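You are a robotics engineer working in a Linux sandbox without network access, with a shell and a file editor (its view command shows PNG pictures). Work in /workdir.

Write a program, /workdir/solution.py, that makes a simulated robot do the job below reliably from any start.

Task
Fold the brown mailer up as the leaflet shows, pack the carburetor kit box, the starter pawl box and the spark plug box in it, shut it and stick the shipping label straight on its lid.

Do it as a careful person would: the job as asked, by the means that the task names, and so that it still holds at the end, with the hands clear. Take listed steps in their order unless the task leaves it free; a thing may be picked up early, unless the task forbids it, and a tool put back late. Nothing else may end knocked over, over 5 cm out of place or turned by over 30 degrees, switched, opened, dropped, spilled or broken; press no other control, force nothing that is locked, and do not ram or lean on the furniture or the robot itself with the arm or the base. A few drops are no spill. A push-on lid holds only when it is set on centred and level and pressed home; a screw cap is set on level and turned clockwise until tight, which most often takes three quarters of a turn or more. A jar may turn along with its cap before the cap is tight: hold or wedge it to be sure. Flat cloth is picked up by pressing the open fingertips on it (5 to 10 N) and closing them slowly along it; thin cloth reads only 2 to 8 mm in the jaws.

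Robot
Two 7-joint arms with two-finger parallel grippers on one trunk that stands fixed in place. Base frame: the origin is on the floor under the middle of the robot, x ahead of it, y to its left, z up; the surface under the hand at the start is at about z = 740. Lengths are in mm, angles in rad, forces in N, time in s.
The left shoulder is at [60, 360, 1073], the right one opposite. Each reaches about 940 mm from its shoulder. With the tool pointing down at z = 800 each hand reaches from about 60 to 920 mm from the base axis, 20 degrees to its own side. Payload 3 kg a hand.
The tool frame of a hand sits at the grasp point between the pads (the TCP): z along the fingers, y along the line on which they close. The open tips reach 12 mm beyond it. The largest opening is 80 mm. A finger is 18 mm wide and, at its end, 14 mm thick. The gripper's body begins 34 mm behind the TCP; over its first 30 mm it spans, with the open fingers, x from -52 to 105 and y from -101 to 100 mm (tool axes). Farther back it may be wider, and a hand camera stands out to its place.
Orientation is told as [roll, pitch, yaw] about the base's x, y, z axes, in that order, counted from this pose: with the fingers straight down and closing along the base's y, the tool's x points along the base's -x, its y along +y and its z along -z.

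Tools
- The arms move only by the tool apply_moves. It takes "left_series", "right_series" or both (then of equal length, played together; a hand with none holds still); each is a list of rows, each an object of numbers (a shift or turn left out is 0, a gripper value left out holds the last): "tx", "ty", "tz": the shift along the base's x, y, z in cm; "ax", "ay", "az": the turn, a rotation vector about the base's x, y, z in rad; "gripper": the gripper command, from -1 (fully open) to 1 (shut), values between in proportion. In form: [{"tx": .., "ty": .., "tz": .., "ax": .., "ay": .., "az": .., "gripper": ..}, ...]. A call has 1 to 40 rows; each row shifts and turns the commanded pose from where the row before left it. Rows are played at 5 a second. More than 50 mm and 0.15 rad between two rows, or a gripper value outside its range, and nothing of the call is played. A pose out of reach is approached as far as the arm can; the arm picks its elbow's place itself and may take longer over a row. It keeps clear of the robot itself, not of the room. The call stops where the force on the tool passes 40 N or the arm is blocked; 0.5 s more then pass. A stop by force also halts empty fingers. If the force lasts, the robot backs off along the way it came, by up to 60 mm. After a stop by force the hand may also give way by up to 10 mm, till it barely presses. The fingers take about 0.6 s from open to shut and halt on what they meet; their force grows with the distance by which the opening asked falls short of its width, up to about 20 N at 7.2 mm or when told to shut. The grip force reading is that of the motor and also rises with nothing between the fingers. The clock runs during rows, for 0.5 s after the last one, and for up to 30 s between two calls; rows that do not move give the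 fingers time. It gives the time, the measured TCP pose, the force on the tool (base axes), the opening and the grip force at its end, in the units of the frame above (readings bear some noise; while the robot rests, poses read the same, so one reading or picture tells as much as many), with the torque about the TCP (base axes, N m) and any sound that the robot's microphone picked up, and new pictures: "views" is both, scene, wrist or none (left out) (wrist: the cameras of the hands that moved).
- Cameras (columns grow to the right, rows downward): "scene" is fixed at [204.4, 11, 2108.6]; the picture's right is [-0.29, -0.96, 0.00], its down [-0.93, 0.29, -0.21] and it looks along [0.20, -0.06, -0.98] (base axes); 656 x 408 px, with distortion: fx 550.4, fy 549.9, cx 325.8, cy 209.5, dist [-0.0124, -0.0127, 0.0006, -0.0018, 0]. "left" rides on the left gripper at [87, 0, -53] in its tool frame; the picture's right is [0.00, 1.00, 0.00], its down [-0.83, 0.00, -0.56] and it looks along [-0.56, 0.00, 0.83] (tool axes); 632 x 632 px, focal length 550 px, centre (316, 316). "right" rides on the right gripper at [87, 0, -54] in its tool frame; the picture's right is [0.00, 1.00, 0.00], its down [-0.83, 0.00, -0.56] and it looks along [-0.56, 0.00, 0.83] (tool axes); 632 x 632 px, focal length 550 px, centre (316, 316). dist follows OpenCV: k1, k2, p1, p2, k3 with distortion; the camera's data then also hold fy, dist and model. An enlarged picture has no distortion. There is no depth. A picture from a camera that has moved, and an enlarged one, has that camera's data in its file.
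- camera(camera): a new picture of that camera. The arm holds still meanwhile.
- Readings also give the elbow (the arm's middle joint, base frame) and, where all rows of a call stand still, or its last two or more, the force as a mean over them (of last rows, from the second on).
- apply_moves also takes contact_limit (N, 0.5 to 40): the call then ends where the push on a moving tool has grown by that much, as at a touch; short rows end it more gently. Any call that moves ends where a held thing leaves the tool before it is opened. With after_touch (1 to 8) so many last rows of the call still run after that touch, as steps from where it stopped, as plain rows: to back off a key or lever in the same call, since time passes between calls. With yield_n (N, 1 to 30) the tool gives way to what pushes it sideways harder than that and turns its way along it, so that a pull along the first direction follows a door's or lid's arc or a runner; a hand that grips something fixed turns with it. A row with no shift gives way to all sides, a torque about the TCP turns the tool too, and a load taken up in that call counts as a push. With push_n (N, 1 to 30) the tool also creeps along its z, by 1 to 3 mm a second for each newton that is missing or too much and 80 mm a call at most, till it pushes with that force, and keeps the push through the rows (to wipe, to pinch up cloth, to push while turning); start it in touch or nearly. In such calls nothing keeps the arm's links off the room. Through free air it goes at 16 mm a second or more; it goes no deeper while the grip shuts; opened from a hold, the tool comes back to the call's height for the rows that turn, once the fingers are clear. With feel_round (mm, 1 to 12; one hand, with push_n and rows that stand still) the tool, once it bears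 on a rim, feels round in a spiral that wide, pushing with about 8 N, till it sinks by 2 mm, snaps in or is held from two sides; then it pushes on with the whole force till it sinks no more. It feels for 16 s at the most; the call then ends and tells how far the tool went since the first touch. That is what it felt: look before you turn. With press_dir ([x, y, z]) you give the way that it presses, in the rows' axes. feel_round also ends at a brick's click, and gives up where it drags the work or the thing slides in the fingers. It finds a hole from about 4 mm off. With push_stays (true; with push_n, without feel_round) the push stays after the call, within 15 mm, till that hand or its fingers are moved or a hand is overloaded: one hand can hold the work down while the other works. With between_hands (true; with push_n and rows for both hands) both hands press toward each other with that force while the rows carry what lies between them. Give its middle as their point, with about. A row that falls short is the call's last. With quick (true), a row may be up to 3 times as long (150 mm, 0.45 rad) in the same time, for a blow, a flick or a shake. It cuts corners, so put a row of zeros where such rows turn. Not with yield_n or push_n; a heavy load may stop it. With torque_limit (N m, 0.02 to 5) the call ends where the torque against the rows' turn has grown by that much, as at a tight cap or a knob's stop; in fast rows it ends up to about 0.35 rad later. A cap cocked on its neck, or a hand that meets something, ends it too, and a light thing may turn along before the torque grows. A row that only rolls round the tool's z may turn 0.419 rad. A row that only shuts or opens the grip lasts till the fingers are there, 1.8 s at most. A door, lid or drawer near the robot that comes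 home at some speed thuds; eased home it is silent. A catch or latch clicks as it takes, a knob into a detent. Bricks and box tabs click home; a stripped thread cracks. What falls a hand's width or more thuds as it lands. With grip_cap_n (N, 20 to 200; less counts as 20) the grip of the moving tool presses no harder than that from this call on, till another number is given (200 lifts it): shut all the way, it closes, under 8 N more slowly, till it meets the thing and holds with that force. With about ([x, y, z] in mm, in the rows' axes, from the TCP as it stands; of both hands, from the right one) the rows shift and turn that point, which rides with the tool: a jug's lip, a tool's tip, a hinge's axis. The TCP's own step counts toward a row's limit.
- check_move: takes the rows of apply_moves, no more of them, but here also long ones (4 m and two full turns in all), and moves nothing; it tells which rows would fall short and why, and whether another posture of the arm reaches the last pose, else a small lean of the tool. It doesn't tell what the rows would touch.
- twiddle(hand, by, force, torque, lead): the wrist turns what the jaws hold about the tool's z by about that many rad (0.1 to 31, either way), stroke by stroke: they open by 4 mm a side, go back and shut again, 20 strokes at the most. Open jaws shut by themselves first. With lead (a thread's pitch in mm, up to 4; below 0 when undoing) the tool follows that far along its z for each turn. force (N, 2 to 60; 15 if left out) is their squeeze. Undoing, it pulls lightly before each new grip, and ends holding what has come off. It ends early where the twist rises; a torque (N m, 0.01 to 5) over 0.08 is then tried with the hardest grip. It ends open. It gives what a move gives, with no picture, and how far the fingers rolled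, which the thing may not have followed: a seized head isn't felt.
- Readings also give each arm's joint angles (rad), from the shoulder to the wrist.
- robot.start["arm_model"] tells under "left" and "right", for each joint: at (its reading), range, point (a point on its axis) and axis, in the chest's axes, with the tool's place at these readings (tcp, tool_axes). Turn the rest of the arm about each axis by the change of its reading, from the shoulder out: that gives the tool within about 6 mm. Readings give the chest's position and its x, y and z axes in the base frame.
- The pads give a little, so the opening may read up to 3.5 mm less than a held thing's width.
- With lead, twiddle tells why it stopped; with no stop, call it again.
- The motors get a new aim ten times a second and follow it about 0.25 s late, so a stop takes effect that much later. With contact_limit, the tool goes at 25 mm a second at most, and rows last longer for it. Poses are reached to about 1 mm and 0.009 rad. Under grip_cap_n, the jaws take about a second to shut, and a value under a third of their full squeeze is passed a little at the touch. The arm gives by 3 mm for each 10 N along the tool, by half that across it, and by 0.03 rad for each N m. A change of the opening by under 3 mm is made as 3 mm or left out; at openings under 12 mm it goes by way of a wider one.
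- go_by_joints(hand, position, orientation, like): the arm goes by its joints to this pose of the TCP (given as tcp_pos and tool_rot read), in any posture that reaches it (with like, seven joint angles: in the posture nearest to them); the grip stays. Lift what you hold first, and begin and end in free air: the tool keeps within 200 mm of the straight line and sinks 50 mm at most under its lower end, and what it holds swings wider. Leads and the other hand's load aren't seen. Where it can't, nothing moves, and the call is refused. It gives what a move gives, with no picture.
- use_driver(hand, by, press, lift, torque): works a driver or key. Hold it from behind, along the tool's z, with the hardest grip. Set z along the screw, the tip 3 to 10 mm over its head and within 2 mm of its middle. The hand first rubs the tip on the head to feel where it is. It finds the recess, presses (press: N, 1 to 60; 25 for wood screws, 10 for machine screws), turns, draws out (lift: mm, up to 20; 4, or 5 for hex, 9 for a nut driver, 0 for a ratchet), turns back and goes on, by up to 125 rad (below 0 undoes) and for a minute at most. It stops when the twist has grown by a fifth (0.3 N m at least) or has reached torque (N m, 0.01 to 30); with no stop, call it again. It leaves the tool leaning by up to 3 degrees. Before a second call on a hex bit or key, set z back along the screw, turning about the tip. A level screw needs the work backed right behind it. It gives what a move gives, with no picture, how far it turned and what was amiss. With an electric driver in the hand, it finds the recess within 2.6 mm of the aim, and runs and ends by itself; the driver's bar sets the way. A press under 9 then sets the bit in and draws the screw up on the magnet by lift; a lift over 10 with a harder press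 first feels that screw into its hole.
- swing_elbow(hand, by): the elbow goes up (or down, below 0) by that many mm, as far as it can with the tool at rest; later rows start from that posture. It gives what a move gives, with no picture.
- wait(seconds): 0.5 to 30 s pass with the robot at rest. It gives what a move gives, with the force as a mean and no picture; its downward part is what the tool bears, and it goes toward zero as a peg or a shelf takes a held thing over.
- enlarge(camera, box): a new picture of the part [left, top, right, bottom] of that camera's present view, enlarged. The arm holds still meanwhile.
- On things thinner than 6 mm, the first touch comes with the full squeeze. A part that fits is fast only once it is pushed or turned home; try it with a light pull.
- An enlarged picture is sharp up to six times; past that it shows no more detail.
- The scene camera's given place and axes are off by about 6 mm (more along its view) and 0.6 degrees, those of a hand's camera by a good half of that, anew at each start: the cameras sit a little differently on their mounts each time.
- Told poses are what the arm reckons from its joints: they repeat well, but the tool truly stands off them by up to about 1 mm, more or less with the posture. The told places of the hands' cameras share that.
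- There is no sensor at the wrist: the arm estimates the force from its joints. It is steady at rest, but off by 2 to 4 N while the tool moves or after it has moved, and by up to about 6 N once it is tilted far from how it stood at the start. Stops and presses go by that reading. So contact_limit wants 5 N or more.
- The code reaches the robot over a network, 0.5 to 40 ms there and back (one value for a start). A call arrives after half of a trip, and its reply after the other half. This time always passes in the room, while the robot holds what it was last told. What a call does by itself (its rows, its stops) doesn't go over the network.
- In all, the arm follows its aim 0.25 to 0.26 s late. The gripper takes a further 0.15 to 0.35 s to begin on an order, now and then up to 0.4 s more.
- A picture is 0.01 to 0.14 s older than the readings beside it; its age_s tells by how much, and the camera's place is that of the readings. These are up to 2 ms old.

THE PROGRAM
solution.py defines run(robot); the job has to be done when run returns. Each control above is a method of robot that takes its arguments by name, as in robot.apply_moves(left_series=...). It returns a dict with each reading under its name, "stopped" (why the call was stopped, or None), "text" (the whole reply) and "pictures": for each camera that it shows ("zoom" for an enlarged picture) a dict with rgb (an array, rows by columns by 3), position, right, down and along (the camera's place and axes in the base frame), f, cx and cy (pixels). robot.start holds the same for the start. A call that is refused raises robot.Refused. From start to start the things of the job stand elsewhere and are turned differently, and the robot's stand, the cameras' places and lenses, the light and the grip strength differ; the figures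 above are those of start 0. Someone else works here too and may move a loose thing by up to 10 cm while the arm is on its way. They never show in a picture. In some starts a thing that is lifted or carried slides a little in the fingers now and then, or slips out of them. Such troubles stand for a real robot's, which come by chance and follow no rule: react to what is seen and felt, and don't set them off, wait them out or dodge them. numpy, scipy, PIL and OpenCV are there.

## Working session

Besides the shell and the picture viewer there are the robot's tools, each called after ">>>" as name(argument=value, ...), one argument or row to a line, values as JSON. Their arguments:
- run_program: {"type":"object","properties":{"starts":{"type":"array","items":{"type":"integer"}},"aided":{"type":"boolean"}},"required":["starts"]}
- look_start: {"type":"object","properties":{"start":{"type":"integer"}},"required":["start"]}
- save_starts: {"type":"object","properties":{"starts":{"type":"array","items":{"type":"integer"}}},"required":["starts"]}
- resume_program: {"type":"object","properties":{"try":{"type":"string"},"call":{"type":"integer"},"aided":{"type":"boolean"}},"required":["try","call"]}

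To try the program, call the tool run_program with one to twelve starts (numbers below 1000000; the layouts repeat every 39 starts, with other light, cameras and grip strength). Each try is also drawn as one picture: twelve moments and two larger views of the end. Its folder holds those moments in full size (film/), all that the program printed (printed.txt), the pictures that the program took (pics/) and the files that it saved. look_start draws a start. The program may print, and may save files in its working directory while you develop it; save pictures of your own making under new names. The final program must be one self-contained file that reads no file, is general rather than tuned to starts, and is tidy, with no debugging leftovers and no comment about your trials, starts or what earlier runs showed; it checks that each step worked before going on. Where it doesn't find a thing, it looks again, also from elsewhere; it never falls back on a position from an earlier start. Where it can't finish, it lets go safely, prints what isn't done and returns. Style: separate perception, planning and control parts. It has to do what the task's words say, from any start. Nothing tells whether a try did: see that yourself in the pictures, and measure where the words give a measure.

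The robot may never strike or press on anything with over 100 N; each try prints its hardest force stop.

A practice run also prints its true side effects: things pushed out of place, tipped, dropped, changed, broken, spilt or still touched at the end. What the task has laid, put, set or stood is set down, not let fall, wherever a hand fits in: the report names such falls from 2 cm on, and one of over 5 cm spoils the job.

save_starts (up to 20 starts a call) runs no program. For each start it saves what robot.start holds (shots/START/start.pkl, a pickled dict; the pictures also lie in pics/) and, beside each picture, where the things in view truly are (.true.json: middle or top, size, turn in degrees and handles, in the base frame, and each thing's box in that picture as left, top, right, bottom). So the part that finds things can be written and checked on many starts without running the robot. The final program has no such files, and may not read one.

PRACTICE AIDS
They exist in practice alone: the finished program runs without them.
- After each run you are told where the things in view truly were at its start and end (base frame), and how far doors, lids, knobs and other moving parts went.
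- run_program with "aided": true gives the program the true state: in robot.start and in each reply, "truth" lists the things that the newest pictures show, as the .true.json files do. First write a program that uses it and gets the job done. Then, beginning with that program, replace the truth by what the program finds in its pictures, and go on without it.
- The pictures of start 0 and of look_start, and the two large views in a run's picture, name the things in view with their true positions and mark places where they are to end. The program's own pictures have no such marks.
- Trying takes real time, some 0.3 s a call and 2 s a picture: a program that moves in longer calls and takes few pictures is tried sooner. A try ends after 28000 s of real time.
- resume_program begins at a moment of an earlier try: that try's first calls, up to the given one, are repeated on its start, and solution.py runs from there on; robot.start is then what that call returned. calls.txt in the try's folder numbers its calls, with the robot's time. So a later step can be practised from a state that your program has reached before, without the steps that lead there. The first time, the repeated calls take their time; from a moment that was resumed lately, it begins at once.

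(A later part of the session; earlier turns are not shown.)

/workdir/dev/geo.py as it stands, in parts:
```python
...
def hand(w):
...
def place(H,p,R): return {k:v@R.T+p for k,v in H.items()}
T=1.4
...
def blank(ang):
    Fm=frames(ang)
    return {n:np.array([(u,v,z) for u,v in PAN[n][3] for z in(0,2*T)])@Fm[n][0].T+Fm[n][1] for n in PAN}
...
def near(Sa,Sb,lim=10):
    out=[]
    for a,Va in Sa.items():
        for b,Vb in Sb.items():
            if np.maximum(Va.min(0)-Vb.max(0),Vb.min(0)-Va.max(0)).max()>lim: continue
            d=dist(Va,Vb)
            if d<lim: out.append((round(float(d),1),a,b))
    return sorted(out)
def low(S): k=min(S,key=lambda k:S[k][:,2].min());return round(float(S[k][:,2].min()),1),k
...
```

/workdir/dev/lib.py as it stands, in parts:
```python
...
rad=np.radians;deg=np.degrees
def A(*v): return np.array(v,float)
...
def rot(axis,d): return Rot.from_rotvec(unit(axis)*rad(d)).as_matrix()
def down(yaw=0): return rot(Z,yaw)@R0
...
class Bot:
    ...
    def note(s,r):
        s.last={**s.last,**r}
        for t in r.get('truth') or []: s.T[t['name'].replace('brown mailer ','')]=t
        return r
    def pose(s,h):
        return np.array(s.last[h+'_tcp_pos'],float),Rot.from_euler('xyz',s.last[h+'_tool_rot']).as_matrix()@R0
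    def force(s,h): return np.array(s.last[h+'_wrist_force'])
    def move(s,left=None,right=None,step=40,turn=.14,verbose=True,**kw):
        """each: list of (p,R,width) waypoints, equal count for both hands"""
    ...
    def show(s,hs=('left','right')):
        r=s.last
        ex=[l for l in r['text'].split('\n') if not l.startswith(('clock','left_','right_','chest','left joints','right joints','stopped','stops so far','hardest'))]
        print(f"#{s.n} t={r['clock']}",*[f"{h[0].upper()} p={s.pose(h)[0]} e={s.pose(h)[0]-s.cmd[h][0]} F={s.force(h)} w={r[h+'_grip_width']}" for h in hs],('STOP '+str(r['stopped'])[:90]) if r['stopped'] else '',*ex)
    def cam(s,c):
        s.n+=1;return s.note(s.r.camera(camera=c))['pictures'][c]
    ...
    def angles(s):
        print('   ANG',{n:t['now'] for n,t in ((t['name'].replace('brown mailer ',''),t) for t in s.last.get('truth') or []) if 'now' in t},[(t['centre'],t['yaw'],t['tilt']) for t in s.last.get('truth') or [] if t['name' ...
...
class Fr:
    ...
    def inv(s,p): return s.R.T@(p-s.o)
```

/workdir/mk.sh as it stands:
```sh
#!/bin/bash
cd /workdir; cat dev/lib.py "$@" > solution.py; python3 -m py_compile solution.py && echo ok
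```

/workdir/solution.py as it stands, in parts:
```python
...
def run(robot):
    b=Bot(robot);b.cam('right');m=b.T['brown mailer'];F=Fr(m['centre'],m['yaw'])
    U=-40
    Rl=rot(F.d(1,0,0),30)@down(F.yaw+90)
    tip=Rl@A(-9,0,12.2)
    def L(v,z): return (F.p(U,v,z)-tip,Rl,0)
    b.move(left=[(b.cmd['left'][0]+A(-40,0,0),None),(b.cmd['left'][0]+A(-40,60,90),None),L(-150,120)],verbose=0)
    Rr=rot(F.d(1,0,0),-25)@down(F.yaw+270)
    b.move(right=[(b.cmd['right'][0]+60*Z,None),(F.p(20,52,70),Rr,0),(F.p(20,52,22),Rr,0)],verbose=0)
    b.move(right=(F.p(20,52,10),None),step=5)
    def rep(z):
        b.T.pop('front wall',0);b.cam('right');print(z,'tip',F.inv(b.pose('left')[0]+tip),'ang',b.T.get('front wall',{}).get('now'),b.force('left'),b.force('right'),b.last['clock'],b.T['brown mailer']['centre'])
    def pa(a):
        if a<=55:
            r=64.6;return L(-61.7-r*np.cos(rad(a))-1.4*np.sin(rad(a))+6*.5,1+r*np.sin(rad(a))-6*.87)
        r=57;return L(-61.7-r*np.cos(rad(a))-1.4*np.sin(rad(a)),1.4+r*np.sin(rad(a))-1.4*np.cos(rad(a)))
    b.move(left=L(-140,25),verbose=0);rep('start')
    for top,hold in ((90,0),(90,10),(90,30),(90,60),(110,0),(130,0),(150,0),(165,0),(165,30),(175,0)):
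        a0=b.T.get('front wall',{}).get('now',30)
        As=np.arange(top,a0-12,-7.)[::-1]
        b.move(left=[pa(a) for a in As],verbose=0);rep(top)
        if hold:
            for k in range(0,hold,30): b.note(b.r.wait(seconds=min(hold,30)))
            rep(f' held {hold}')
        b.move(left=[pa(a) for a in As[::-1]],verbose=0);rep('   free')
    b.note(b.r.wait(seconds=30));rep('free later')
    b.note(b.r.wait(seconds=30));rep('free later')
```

View /workdir/v/a.png

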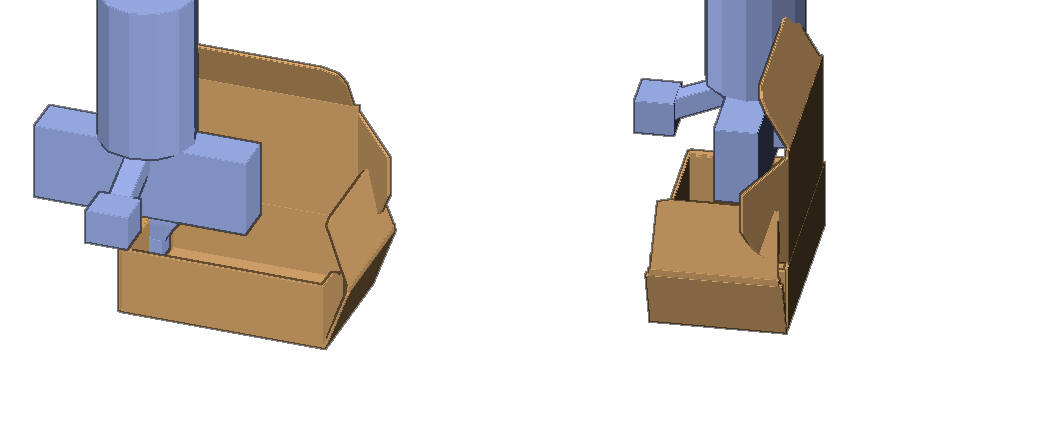

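```bash
cd /workdir; cat > dev/e2.py <<'E'
U=-45
def L(a,rr=57):
    t=np.interp(a,[60,130],[30,15]);Rl=rot(X,t)@down(90);tip=Rl@A(-9,0,12.2)
    if a<=50:
        r=64.6;p=A(U,-61.7-r*np.cos(rad(a))-1.4*np.sin(rad(a))+6*.5,1+r*np.sin(rad(a))-6*.87)
    else:
        p=A(U,-61.7-rr*np.cos(rad(a))-1.4*np.sin(rad(a)),1.4+rr*np.sin(rad(a))-1.4*np.cos(rad(a)))
    q=p-tip
    if a>90:
        n=A(0,np.sin(rad(a)),np.cos(rad(a)));t2=Rl@A(9,0,12.2)
        q=q-n*max(0,(t2-tip)@n)
    return q,Rl
RH=rot(X,-14)@down(270);PH=A(45,28,12.2+3+2)
def run(robot):
    b=Bot(robot);b.cam('right');m=b.T['brown mailer'];F=Fr(m['centre'],m['yaw']);b.angles();b.show()
    W=lambda q:(F.p(q[0]),F.R@q[1],0)
    b.move(left=[(b.cmd['left'][0]+A(-40,0,0),None),(b.cmd['left'][0]+A(-40,60,90),None),W((A(U,-170,120),L(0)[1]))],verbose=0)
    b.move(right=[(b.cmd['right'][0]+80*Z,None),W((PH+60*Z,RH)),W((PH+3*Z,RH))],verbose=0)
    b.move(right=W((PH-7*Z,RH)),step=3)
    def rep(z):
        b.T.pop('front wall',0);b.cam('right')
        if 'front wall' not in b.T:b.cam('scene')
        if 'front wall' not in b.T:b.cam('left')
        print(z,'ang',b.T.get('front wall',{}).get('now'),F.R.T@b.force('left'),F.R.T@b.force('right'),b.last['clock'],b.T['brown mailer']['centre'],b.T['brown mailer']['tilt'])
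    b.move(left=W((L(15)[0]+A(0,-20,0),L(0)[1])),verbose=0);rep('start')
    for top,hold in ((90,0),(90,30),(110,0),(110,10),(130,0),(150,0),(165,0),(174,0),(174,30)):
        a0=b.T.get('front wall',{}).get('now',30)
        As=np.arange(top,a0-12,-7.)[::-1]
        r=b.move(left=[W(L(a)) for a in As],verbose=0);rep(top)
        if r['stopped']:return
        if hold:
            for k in range(0,hold,30): b.note(b.r.wait(seconds=min(hold,30)))
            rep(f' held {hold}')
        b.move(left=[W(L(a)) for a in As[::-1]],verbose=0);rep('   free')
    b.note(b.r.wait(seconds=30));rep('free later')
    b.note(b.r.wait(seconds=30));rep('free later')
E
cd dev; python3 - <<'E'
from geo import *
exec(open('e2.py').read())
H=place(hand(0),PH,RH);print(low(H),low({k:v for k,v in H.items() if k[0]!='f'}))
for a in (20,50,60,90,110,130,150,174):
    B=blank(dict(front=a));Lh=place(hand(0),*L(a));print(a,low(Lh),near(Lh,B,4)[:3],near(Lh,H,20)[:2],near(H,{'f':B['front']})[:2])
E
```

```text
(3.2, 'f-') (39.6, 'cam')
20 (8.9, 'f-') [(-0.4, 'f+', 'front'), (-0.4, 'f-', 'front')] [] []
50 (36.3, 'f+') [(-0.2, 'f+', 'front'), (-0.2, 'f-', 'front')] [] []
60 (41.1, 'f+') [(-0.0, 'f+', 'front'), (0.0, 'f-', 'front')] [] []
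90 (51.2, 'f+') [(-0.0, 'f+', 'front'), (-0.0, 'f-', 'front')] [] []
110 (49.5, 'f-') [(-0.0, 'f+', 'front'), (0.0, 'f-', 'front')] [] []
130 (41.3, 'f+') [(-0.0, 'f+', 'front'), (-0.0, 'f-', 'front')] [] []
150 (26.5, 'f+') [(-0.0, 'f+', 'front'), (-0.0, 'f-', 'front')] [(4.0, 'body', 'blk'), (13.8, 'blk', 'body')] []
174 (6.9, 'f+') [(0.0, 'f+', 'front'), (0.0, 'f-', 'front')] [(-0.4, 'body', 'blk'), (1.7, 'blk', 'body')] []
```

```bash
cd /workdir; sed -i 's/^U=-45/U=-62/; s/PH=A(45,28/PH=A(64,30/' dev/e2.py; cd dev; python3 - <<'E'
from geo import *
exec(open('e2.py').read())
H=place(hand(0),PH,RH)
for a in (130,150,174):
    B=blank(dict(front=a));Lh=place(hand(0),*L(a));print(a,low(Lh),near(Lh,B,4)[:3],near(Lh,H,30)[:4],near(H,{'f':B['front']})[:2])
E
cd ..; ./mk.sh dev/e2.py
```

```text
130 (41.3, 'f+') [(-0.0, 'f+', 'front'), (-0.0, 'f-', 'front')] [(22.2, 'body', 'blk')] []
150 (26.5, 'f+') [(-0.0, 'f+', 'front'), (-0.0, 'f-', 'front')] [(7.0, 'body', 'blk'), (15.7, 'blk', 'body')] []
174 (6.9, 'f+') [(0.0, 'f+', 'front'), (0.0, 'f-', 'front')] [(7.0, 'blk', 'body'), (7.0, 'body', 'blk'), (25.8, 'body', 'body')] []
ok
```

>>> resume_program(
  try="016_start24",
  call=21,
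  aided=true,
)

```text
start 24: the program ran to its end; ended at 240 s after 52 calls; force stops 1, the hardest at 42 N; side effects: po box is still touched; picture: runs/019_start24/film.png
truly, at the start (base frame, mm): brown mailer middle [501.0, -9.0, 741.0], turned -89.0 degrees; carburetor kit box middle [618.0, 336.0, 748.0], turned 94.0 degrees; brown mailer inside top [505.0, -9.0, 743.0], turned -89.0 degrees; starter pawl box middle [731.0, 319.0, 748.0], turned 43.0 degrees; spark plug box middle [448.0, 355.0, 751.0], turned -173.0 degrees; shipping label middle [490.0, -388.0, 815.0], turned -67.0 degrees; brown mailer right outer wall middle [504.0, -140.0, 741.0], turned to 0.0 degrees (shut 90.0, open 0.0); brown mailer right back ear middle [596.0, -130.0, 741.0], turned to 0.0 degrees (shut 90.0, open 0.0); brown mailer right wall top middle [505.0, -176.0, 741.0], turned to 0.0 degrees (shut 90.0, open 0.0); brown mailer left inner wall middle [496.0, 193.0, 741.0], turned to 0.0 degrees (shut 90.0, open 0.0); brown mailer right inner wall middle [505.0, -211.0, 741.0], turned to 0.0 degrees (shut 90.0, open 0.0); brown mailer back wall middle [595.0, -7.0, 741.0], turned to -0.0 degrees (shut 90.0, open 0.0); brown mailer left wall top middle [497.0, 158.0, 741.0], turned to 0.0 degrees (shut 90.0, open 0.0); brown mailer right lid wing middle [691.0, -116.0, 741.0], turned to 0.0 degrees (shut 90.0, open 0.0); brown mailer front wall middle [407.0, -11.0, 741.0], turned to 0.0 degrees (shut 90.0, open 0.0); brown mailer left outer wall middle [498.0, 122.0, 741.0], turned to 0.0 degrees (shut 90.0, open 0.0)
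truly, at the end (base frame, mm): brown mailer middle [463.0, -8.0, 741.0], turned -93.0 degrees; carburetor kit box middle [618.0, 336.0, 748.0], turned 94.0 degrees; brown mailer inside top [467.0, -8.0, 743.0], turned -93.0 degrees; starter pawl box middle [731.0, 319.0, 748.0], turned 43.0 degrees; spark plug box middle [448.0, 355.0, 751.0], turned -173.0 degrees; shipping label middle [490.0, -388.0, 815.0], turned -67.0 degrees; brown mailer right outer wall middle [456.0, -139.0, 742.0], turned to 0.3 degrees (shut 90.0, open 0.0); brown mailer front wall middle [375.0, -4.0, 760.0], turned to 35.7 degrees (shut 90.0, open 0.0); brown mailer left front ear middle [382.0, 119.0, 760.0], turned to -0.0 degrees (shut 90.0, open 0.0); brown mailer right back ear middle [549.0, -135.0, 742.0], turned to 0.0 degrees (shut 90.0, open 0.0); brown mailer back wall middle [557.0, -13.0, 741.0], turned to -0.0 degrees (shut 90.0, open 0.0); brown mailer right front ear middle [369.0, -126.0, 760.0], turned to -0.0 degrees (shut 90.0, open 0.0); brown mailer right inner wall middle [452.0, -210.0, 742.0], turned to -0.0 degrees (shut 90.0, open 0.0); brown mailer left outer wall middle [470.0, 123.0, 742.0], turned to 0.0 degrees (shut 90.0, open 0.0); brown mailer right lid wing middle [644.0, -129.0, 742.0], turned to 0.0 degrees (shut 90.0, open 0.0); brown mailer lid middle [649.0, -18.0, 741.0], turned to 0.0 degrees (shut 90.0, open 0.0)
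truly, parts that move: brown mailer right outer wall turns from 90 (shut) to 0 (open) degrees: 0 at the start, 0 to 0.3 on the way, 0.3 at the end; brown mailer right back ear turns from 90 (shut) to 0 (open) degrees: 0 at the start, 0 to 0 on the way, 0 at the end; brown mailer right wall top turns from 90 (shut) to 0 (open) degrees: 0 at the start, 0 to 0 on the way, 0 at the end; brown mailer left inner wall turns from 90 (shut) to 0 (open) degrees: 0 at the start, 0 to 0 on the way, 0 at the end; brown mailer right inner wall turns from 90 (shut) to 0 (open) degrees: 0 at the start, 0 to 0 on the way, -0 at the end; brown mailer back wall turns from 90 (shut) to 0 (open) degrees: -0 at the start, -0 to 0.9 on the way, -0 at the end; brown mailer left wall top turns from 90 (shut) to 0 (open) degrees: 0 at the start, 0 to 0 on the way, -0 at the end; brown mailer right lid wing turns from 90 (shut) to 0 (open) degrees: 0 at the start, 0 to 0 on the way, 0 at the end
   ANG {'front wall': 25.5, 'back wall': 0.0, 'left front ear': 0.0, 'right outer wall': -0.0, 'right back ear': 0.0, 'right wall top': 0.0, 'right front ear': 0.0, 'left outer wall': 0.1, 'lid': -0.0, 'right inner wall': -0.0} [([455.0, -8.0, 741.0], -89.0, 0)]
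#1 t=27.7 L p=[353.4  29.9 802.7] e=[0. 0. 0.] F=[ 1.2 -0.9  1.9] w=79.9 R p=[487.  -47.1 757.7] e=[0. 0. 0.] F=[-0.6 -1.1 16.8] w=0.0  taken
#4 t=36.9 R p=[484.  -70.6 756.2] e=[-2.1  0.9  6. ] F=[-10.9  -8.8  35.3] w=0.0 
#5 t=37.5 L p=[283.6  51.5 859.1] e=[0. 0. 0.] F=[ 2.7 -1.2 -0.1] w=0.0 STOP stopped in row 1 (right hand): the force on the tool passed its limit at 42 N (the reading
start ang 25.5 [ 1.2  2.7 -0.1] [-0.2  0.6  4.4] 37.5 [455.0, -9.0, 741.0] 0
90 ang 75.2 [-3.2 -3.5  0.5] [1.9 2.1 5.4] 40.7 [464.0, -9.0, 742.0] 1
   free ang 35.9 [1.  2.6 0.7] [1.1 1.1 3.6] 43.5 [463.0, -9.0, 741.0] 0
90 ang 35.8 [0.4 1.1 1.1] [-0.4  0.4  2.3] 46.1 [462.0, -9.0, 741.0] 0
 held 30 ang 35.8 [0.3 1.4 1.2] [ 0.3 -0.4  3.1] 76.7 [462.0, -9.0, 741.0] 0
   free ang 35.8 [0.1 1.8 1.6] [-0.  -0.2  2.4] 79.3 [462.0, -9.0, 741.0] 0
110 ang 35.8 [2.  0.9 0.2] [ 0.8 -0.9  3.5] 82.5 [462.0, -9.0, 741.0] 0
   free ang 35.8 [0.1 1.3 0.4] [ 0.5 -0.3  2.3] 85.6 [462.0, -9.0, 741.0] 0
110 ang 35.8 [0.3 1.  0. ] [ 1.  -0.6  2.3] 88.8 [462.0, -8.0, 741.0] 0
 held 10 ang 35.8 [0.3 0.9 0. ] [ 0.3 -0.5  2.3] 99.4 [462.0, -8.0, 741.0] 0
   free ang 35.8 [-0.7  1.7  0.4] [-0.5  0.   1.6] 102.6 [462.0, -8.0, 741.0] 0
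130 ang 35.8 [ 0.5 -1.   1.6] [ 0.6 -0.6  2.4] 106.3 [462.0, -8.0, 741.0] 0
   free ang 35.8 [0.6 1.3 0.4] [-0.6  0.5  1.8] 110.1 [462.0, -8.0, 741.0] 0
150 ang 35.8 [0.  0.4 0. ] [-0.5 -0.2  2.3] 114.5 [462.0, -8.0, 741.0] 0
   free ang 35.7 [ 1.7  1.8 -0.2] [-0.8  0.1  1.9] 118.8 [462.0, -8.0, 741.0] 0
165 ang 35.7 [ 0.3  1.  -0.3] [-0.2 -0.5  2.3] 123.6 [462.0, -8.0, 741.0] 0
   free ang 35.7 [0.4 1.3 0.3] [-0.4  0.2  1.9] 128.4 [462.0, -8.0, 741.0] 0
174 ang 35.7 [2.2 1.5 2.6] [-0.3  0.2  1.7] 133.4 [462.0, -8.0, 741.0] 0
   free ang 35.7 [1.  1.2 1.4] [-0.4  0.9  1.5] 138.3 [463.0, -8.0, 741.0] 0
174 ang 35.7 [-0.5  0.1  0.7] [-0.3 -0.1  2.2] 143.3 [462.0, -8.0, 741.0] 0
 held 30 ang 35.7 [-0.6 -0.2  1. ] [-0.5  0.2  2.3] 173.9 [463.0, -8.0, 741.0] 0
   free ang 35.7 [1.1 1.7 1. ] [-1.   0.4  1.6] 178.9 [463.0, -8.0, 741.0] 0
free later ang 35.7 [1.1 2.  1. ] [-0.2  0.4  2.2] 209.4 [463.0, -8.0, 741.0] 0
free later ang 35.7 [1.1 2.  0.8] [-0.1  0.5  2. ] 240.0 [463.0, -8.0, 741.0] 0
```

```bash
cd /workdir; python3 - <<'E'
s=open('dev/e2.py').read()
s=s.replace("b.move(right=W((PH-7*Z,RH)),step=3)","b.move(right=[(None,None)]*10,push_n=22,push_stays=True)")
s=s.replace("W((PH+3*Z,RH))","W((PH+0*Z,RH))")
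s=s.replace("b.move(left=W((L(15)[0]+A(0,-20,0),L(0)[1])),verbose=0);rep('start')","r=b.move(left=W((L(15)[0]+A(0,-20,0),L(0)[1])),verbose=0);rep('start')\n    if r['stopped']:return")
open('dev/e2.py','w').write(s)
E
./mk.sh dev/e2.py
```

```text
ok
```

>>> resume_program(
  try="016_start24",
  call=21,
  aided=true,
)

```text
start 24: the program ran to its end; ended at 228 s after 52 calls; force stops 1, the hardest at 40 N; side effects: po box is still touched; picture: runs/020_start24/film.png
truly, at the start (base frame, mm): brown mailer middle [501.0, -9.0, 741.0], turned -89.0 degrees; carburetor kit box middle [618.0, 336.0, 748.0], turned 94.0 degrees; brown mailer inside top [505.0, -9.0, 743.0], turned -89.0 degrees; starter pawl box middle [731.0, 319.0, 748.0], turned 43.0 degrees; spark plug box middle [448.0, 355.0, 751.0], turned -173.0 degrees; shipping label middle [490.0, -388.0, 815.0], turned -67.0 degrees; brown mailer right outer wall middle [504.0, -140.0, 741.0], turned to 0.0 degrees (shut 90.0, open 0.0); brown mailer right back ear middle [596.0, -130.0, 741.0], turned to 0.0 degrees (shut 90.0, open 0.0); brown mailer right wall top middle [505.0, -176.0, 741.0], turned to 0.0 degrees (shut 90.0, open 0.0); brown mailer left inner wall middle [496.0, 193.0, 741.0], turned to 0.0 degrees (shut 90.0, open 0.0); brown mailer right inner wall middle [505.0, -211.0, 741.0], turned to 0.0 degrees (shut 90.0, open 0.0); brown mailer back wall middle [595.0, -7.0, 741.0], turned to -0.0 degrees (shut 90.0, open 0.0); brown mailer left wall top middle [497.0, 158.0, 741.0], turned to 0.0 degrees (shut 90.0, open 0.0); brown mailer right lid wing middle [691.0, -116.0, 741.0], turned to 0.0 degrees (shut 90.0, open 0.0); brown mailer front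 wall middle [407.0, -11.0, 741.0], turned to 0.0 degrees (shut 90.0, open 0.0); brown mailer left outer wall middle [498.0, 122.0, 741.0], turned to 0.0 degrees (shut 90.0, open 0.0)
truly, at the end (base frame, mm): brown mailer middle [458.0, -4.0, 741.0], turned -92.0 degrees; carburetor kit box middle [618.0, 336.0, 748.0], turned 94.0 degrees; brown mailer inside top [462.0, -4.0, 743.0], turned -92.0 degrees; starter pawl box middle [731.0, 319.0, 748.0], turned 43.0 degrees; spark plug box middle [448.0, 355.0, 751.0], turned -173.0 degrees; brown mailer front wall middle [399.0, -2.0, 774.0], turned to 94.4 degrees (shut 90.0, open 0.0); brown mailer left front ear middle [389.0, 116.0, 774.0], turned to -32.6 degrees (shut 90.0, open 0.0); brown mailer right outer wall middle [454.0, -135.0, 741.0], turned to 0.0 degrees (shut 90.0, open 0.0); brown mailer right back ear middle [547.0, -130.0, 742.0], turned to 0.0 degrees (shut 90.0, open 0.0); brown mailer back wall middle [552.0, -8.0, 741.0], turned to 0.0 degrees (shut 90.0, open 0.0); brown mailer right wall top middle [452.0, -171.0, 742.0], turned to 0.0 degrees (shut 90.0, open 0.0); brown mailer right front ear middle [378.0, -118.0, 774.0], turned to -38.3 degrees (shut 90.0, open 0.0); brown mailer left outer wall middle [463.0, 127.0, 742.0], turned to -0.0 degrees (shut 90.0, open 0.0); brown mailer right inner wall middle [451.0, -206.0, 742.0], turned to -0.0 degrees (shut 90.0, open 0.0); brown mailer left wall top middle [465.0, 162.0, 742.0], turned to -0.0 degrees (shut 90.0, open 0.0); brown mailer right lid wing middle [641.0, -122.0, 742.0], turned to 0.0 degrees (shut 90.0, open 0.0)
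truly, parts that move: brown mailer right outer wall turns from 90 (shut) to 0 (open) degrees: 0 at the start, 0 to 0 on the way, 0 at the end; brown mailer right back ear turns from 90 (shut) to 0 (open) degrees: 0 at the start, 0 to 0 on the way, 0 at the end; brown mailer right wall top turns from 90 (shut) to 0 (open) degrees: 0 at the start, 0 to 0 on the way, 0 at the end; brown mailer left inner wall turns from 90 (shut) to 0 (open) degrees: 0 at the start, 0 to 0 on the way, 0 at the end; brown mailer right inner wall turns from 90 (shut) to 0 (open) degrees: 0 at the start, 0 to 0 on the way, -0 at the end; brown mailer back wall turns from 90 (shut) to 0 (open) degrees: -0 at the start, -0 to -0 on the way, 0 at the end; brown mailer left wall top turns from 90 (shut) to 0 (open) degrees: 0 at the start, 0 to 0 on the way, -0 at the end; brown mailer right lid wing turns from 90 (shut) to 0 (open) degrees: 0 at the start, 0 to 0 on the way, 0 at the end
t wall': 25.5, 'back wall': 0.0, 'left front ear': 0.0, 'right outer wall': -0.0, 'right back ear': 0.0, 'right wall top': 0.0, 'right front ear': 0.0, 'left outer wall': 0.1, 'lid': -0.0, 'right inner wall': -0.0} [([455.0, -8.0, 741.0], -89.0, 0)]
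#1 t=27.7 L p=[353.4  29.9 802.7] e=[0. 0. 0.] F=[ 1.2 -0.9  1.9] w=79.9 R p=[487.  -47.1 757.7] e=[0. 0. 0.] F=[-0.6 -1.1 16.8] w=0.0  taken
#3 t=35.8 R p=[484.1 -70.3 756.9] e=[0. 0. 0.] F=[-0.7  1.4  0.5] w=0.5 STOP stopped in row 16 (right hand): the force on the tool passed its limit at 40 N (the readin
#4 t=38.3 R p=[484.  -70.3 756.4] e=[0. 0. 0.] F=[-2.3 -4.6 23.4] w=0.0 
start ang 25.5 [-0.1  1.1  1. ] [ 4.3 -2.6 23.8] 39.5 [454.0, -7.0, 741.0] 0
90 ang 83.1 [ 0.4 -3.3  0.1] [ 1.7  1.7 23.6] 42.2 [458.0, -5.0, 741.0] 0
   free ang 40.3 [1.4 0.9 0.4] [ 0.3  2.4 21.4] 45.0 [458.0, -5.0, 741.0] 0
90 ang 83.9 [ 0.6 -2.6  0.2] [ 0.2  2.1 21.5] 47.4 [458.0, -5.0, 741.0] 0
 held 30 ang 83.5 [ 0.8 -2.2  0. ] [ 0.5  1.9 21.5] 78.0 [458.0, -5.0, 741.0] 0
   free ang 48.1 [0.7 0.8 1.7] [ 0.4  1.8 21.8] 80.3 [458.0, -5.0, 741.0] 0
110 ang 103.8 [ 0.6 -2.4  0.3] [ 0.4  1.7 21.7] 83.1 [458.0, -5.0, 741.0] 0
   free ang 52.7 [-0.4  0.1  0.9] [ 0.2  1.6 21.7] 85.9 [458.0, -5.0, 741.0] 0
110 ang 103.4 [-0.3 -3.6  0.5] [ 0.5  1.8 21.9] 88.5 [458.0, -5.0, 741.0] 0
 held 10 ang 103.3 [-0.1 -2.6  0.5] [ 0.1  2.  21.2] 99.0 [458.0, -5.0, 741.0] 0
   free ang 59.8 [-0.2  2.6  0.3] [ 0.1  2.  21.3] 101.6 [458.0, -5.0, 741.0] 0
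130 ang 123.2 [ 0.6 -2.5  1.3] [ 0.1  1.6 21.6] 104.6 [458.0, -5.0, 741.0] 0
   free ang 64.7 [1.5 1.6 0.1] [-0.8  1.  22.1] 107.7 [458.0, -5.0, 741.0] 0
150 ang 141.4 [ 1.6 -3.3 12.5] [-1.3  1.5 21.4] 111.1 [458.0, -4.0, 741.0] 0
   free ang 72.9 [-0.2  1.3 -0.4] [-1.7  1.7 20.6] 114.5 [458.0, -4.0, 741.0] 0
165 ang 150.8 [  0.  -10.1  26.1] [-1.2  4.4 22.7] 118.0 [458.0, -4.0, 741.0] 0
   free ang 80.6 [1.2 0.5 0.9] [-1.1  1.6 20.8] 121.6 [458.0, -4.0, 741.0] 0
174 ang 157.7 [-4.  -8.6 30.3] [-0.4  4.2 22.3] 125.4 [458.0, -4.0, 741.0] 0
   free ang 86.4 [2.1 2.1 0.1] [-0.7  0.4 23.3] 129.2 [458.0, -4.0, 741.0] 0
174 ang 157.7 [-2.  -8.4 31.2] [ 2.   3.3 23.5] 132.7 [458.0, -4.0, 741.0] 0
 held 30 ang 157.8 [-1.  -6.9 30.8] [ 1.8  3.  23.1] 163.3 [459.0, -5.0, 741.0] 0
   free ang 94.4 [0.1 2.6 1.5] [ 0.2  1.1 20.8] 166.9 [459.0, -5.0, 741.0] 0
free later ang 94.4 [0.8 2.4 1.7] [ 1.5 -0.  22.4] 197.4 [458.0, -4.0, 741.0] 0
free later ang 94.4 [0.9 2.4 1.4] [ 1.4 -0.2 22.3] 228.0 [458.0, -4.0, 741.0] 0
```

```bash
cd /workdir; cat >> dev/lib.py <<'E'
def settle(b,h,p,R=None,w=None,n=2):
    """bring the measured pose onto (p,R) in free air"""
    b.move(**{h:(p,R,w)},verbose=0)
    for i in range(n):
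        q,Q=b.pose(h);c,C=b.cmd[h]
        b.move(**{h:[(c+(p-q),(R@Q.T@C) if R is not None else None),(None,None)]},verbose=0)
def tr(b,name):
    t={t['name'].replace('brown mailer ',''):t for t in b.last.get('truth') or []}.get(name,{})
    return t.get('now')
E
cat > dev/e3.py <<'E'
def run(robot):
    b=Bot(robot);m=b.T['brown mailer'];F=Fr(m['centre'],m['yaw'])
    b.move(left=[(F.p(-200,-120,200),F.R@down(90))],right=[(F.p(30,10,150),F.R@down(270),0)],verbose=0)
    b.move(right=(F.p(-10,20,22),F.R@rot(Y,12)@rot(X,-10)@down(270),0),step=25,verbose=0)
    b.move(right=[(None,None)]*12,push_n=25,push_stays=True,press_dir=[0,0,-1])
    U=-50;Rl=F.R@rot(X,3)@down(180)
    b.move(left=(F.p(U,-100,60),Rl,80),verbose=0)
    settle(b,'left',F.p(U,-94,20),Rl)
    b.cam('left');print(b.last['truth'] and tr(b,'front wall'))
    for z in np.arange(17,12.5,-.5):
        b.move(left=[(b.cmd['left'][0]+Z*(-3 if z==17 else -.5),None),(None,None),(None,None)],verbose=0);print(z,F.inv(b.pose('left')[0]).round(2).tolist(),F.R.T@b.force('left'),tr(b,'front wall'))
    b.cam('left')
    b.move(left=(b.cmd['left'][0]+Z*3,None))
E
./mk.sh dev/e3.py
```

```text
ok
```

>>> run_program(
  starts=[24],
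  aided=true,
)

```text
start 24: the program ran to its end; ended at 25 s after 19 calls; force stops 0; side effects: none; picture: runs/021_start24/film.png
truly, at the start (base frame, mm): brown mailer middle [501.0, -9.0, 741.0], turned -89.0 degrees; carburetor kit box middle [618.0, 336.0, 748.0], turned 94.0 degrees; brown mailer inside top [505.0, -9.0, 743.0], turned -89.0 degrees; starter pawl box middle [731.0, 319.0, 748.0], turned 43.0 degrees; spark plug box middle [448.0, 355.0, 751.0], turned -173.0 degrees; shipping label middle [490.0, -388.0, 815.0], turned -67.0 degrees; brown mailer right outer wall middle [504.0, -140.0, 741.0], turned to 0.0 degrees (shut 90.0, open 0.0); brown mailer right back ear middle [596.0, -130.0, 741.0], turned to 0.0 degrees (shut 90.0, open 0.0); brown mailer right wall top middle [505.0, -176.0, 741.0], turned to 0.0 degrees (shut 90.0, open 0.0); brown mailer left inner wall middle [496.0, 193.0, 741.0], turned to 0.0 degrees (shut 90.0, open 0.0); brown mailer right inner wall middle [505.0, -211.0, 741.0], turned to 0.0 degrees (shut 90.0, open 0.0); brown mailer back wall middle [595.0, -7.0, 741.0], turned to -0.0 degrees (shut 90.0, open 0.0); brown mailer left wall top middle [497.0, 158.0, 741.0], turned to 0.0 degrees (shut 90.0, open 0.0); brown mailer right lid wing middle [691.0, -116.0, 741.0], turned to 0.0 degrees (shut 90.0, open 0.0); brown mailer front wall middle [407.0, -11.0, 741.0], turned to 0.0 degrees (shut 90.0, open 0.0); brown mailer left outer wall middle [498.0, 122.0, 741.0], turned to 0.0 degrees (shut 90.0, open 0.0)
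truly, at the end (base frame, mm): brown mailer middle [501.0, -9.0, 741.0], turned -89.0 degrees; carburetor kit box middle [618.0, 336.0, 748.0], turned 94.0 degrees; brown mailer inside top [505.0, -9.0, 743.0], turned -89.0 degrees; starter pawl box middle [731.0, 319.0, 748.0], turned 43.0 degrees; spark plug box middle [448.0, 355.0, 751.0], turned -173.0 degrees; shipping label middle [490.0, -388.0, 815.0], turned -67.0 degrees; brown mailer right outer wall middle [504.0, -140.0, 741.0], turned to 0.0 degrees (shut 90.0, open 0.0); brown mailer back wall middle [595.0, -7.0, 741.0], turned to -0.0 degrees (shut 90.0, open 0.0); brown mailer right back ear middle [596.0, -130.0, 741.0], turned to 0.0 degrees (shut 90.0, open 0.0); brown mailer right wall top middle [505.0, -176.0, 741.0], turned to 0.0 degrees (shut 90.0, open 0.0); brown mailer front wall middle [407.0, -11.0, 741.0], turned to 0.0 degrees (shut 90.0, open 0.0); brown mailer right front ear middle [411.0, -134.0, 741.0], turned to -0.0 degrees (shut 90.0, open 0.0); brown mailer right inner wall middle [505.0, -211.0, 741.0], turned to 0.0 degrees (shut 90.0, open 0.0); brown mailer left front ear middle [406.0, 111.0, 741.0], turned to -0.0 degrees (shut 90.0, open 0.0); brown mailer left inner wall middle [496.0, 193.0, 741.0], turned to 0.0 degrees (shut 90.0, open 0.0); brown mailer left wall top middle [497.0, 158.0, 741.0], turned to 0.0 degrees (shut 90.0, open 0.0)
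truly, parts that move: brown mailer right outer wall turns from 90 (shut) to 0 (open) degrees: 0 at the start, 0 to 0 on the way, 0 at the end; brown mailer right back ear turns from 90 (shut) to 0 (open) degrees: 0 at the start, 0 to 0 on the way, 0 at the end; brown mailer right wall top turns from 90 (shut) to 0 (open) degrees: 0 at the start, 0 to 0 on the way, 0 at the end; brown mailer left inner wall turns from 90 (shut) to 0 (open) degrees: 0 at the start, 0 to 0 on the way, 0 at the end; brown mailer right inner wall turns from 90 (shut) to 0 (open) degrees: 0 at the start, 0 to 0 on the way, 0 at the end; brown mailer back wall turns from 90 (shut) to 0 (open) degrees: -0 at the start, -0 to -0 on the way, -0 at the end; brown mailer left wall top turns from 90 (shut) to 0 (open) degrees: 0 at the start, 0 to 0 on the way, 0 at the end; brown mailer right lid wing turns from 90 (shut) to 0 (open) degrees: 0 at the start, 0 to 0 on the way, 0 at the end
#3 t=8.7 R p=[517.4 -60.4 858.7] e=[0. 0. 0.] F=[-0.3  0.6  1. ] w=0.0 
#4 t=11.6 L p=[393.5 188.1 926.4] e=[0. 0. 0.] F=[ 0.3 -0.2  0.5] w=79.9 STOP stopped in row 4 (left hand): the arm was blocked (arm near the other arm); the commanded 
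0.0
17.0 [-195.63, -102.9, 177.6] [0.5 0.4 1.7] 0.0
16.5 [-195.53, -102.9, 177.6] [0.5 0.4 1.7] 0.0
16.0 [-195.53, -102.9, 176.6] [ 0.5 -0.   1.9] 0.0
15.5 [-195.53, -102.9, 176.6] [0.6 0.1 1.9] 0.0
15.0 [-195.43, -102.91, 175.6] [ 0.4 -0.3  2.1] 0.0
14.5 [-195.53, -102.9, 175.6] [ 0.4 -0.3  2.1] 0.0
14.0 [-195.63, -103.0, 174.4] [-0.2 -1.1  2.3] 0.0
13.5 [-195.63, -103.0, 174.4] [-0.1 -1.1  2.3] 0.0
13.0 [-195.63, -102.9, 173.4] [-0.1 -1.1  2.1] 0.0
#19 t=24.8 L p=[394.6 184.9 916.6] e=[0.1 0.1 0.2] F=[-0.2  0.6  1.6] w=79.9
```

```bash
cd /workdir; ls runs/021_start24 runs/021_start24/film; cat runs/021_start24/calls.txt | head -8
```

```text
runs/021_start24:
calls.txt
film
film.png
pics
printed.txt
solution.py

runs/021_start24/film:
00_0s.png
01_0s.png
02_5s.png
03_5s.png
04_12s.png
05_12s.png
06_17s.png
07_17s.png
08_23s.png
09_23s.png
10_25s.png
11_25s.png
1 5.1 s apply_moves
2 5.8 s apply_moves
3 8.7 s apply_moves
4 11.6 s apply_moves
5 12.3 s apply_moves
6 13.1 s apply_moves
7 13.8 s apply_moves
8 13.8 s camera
```

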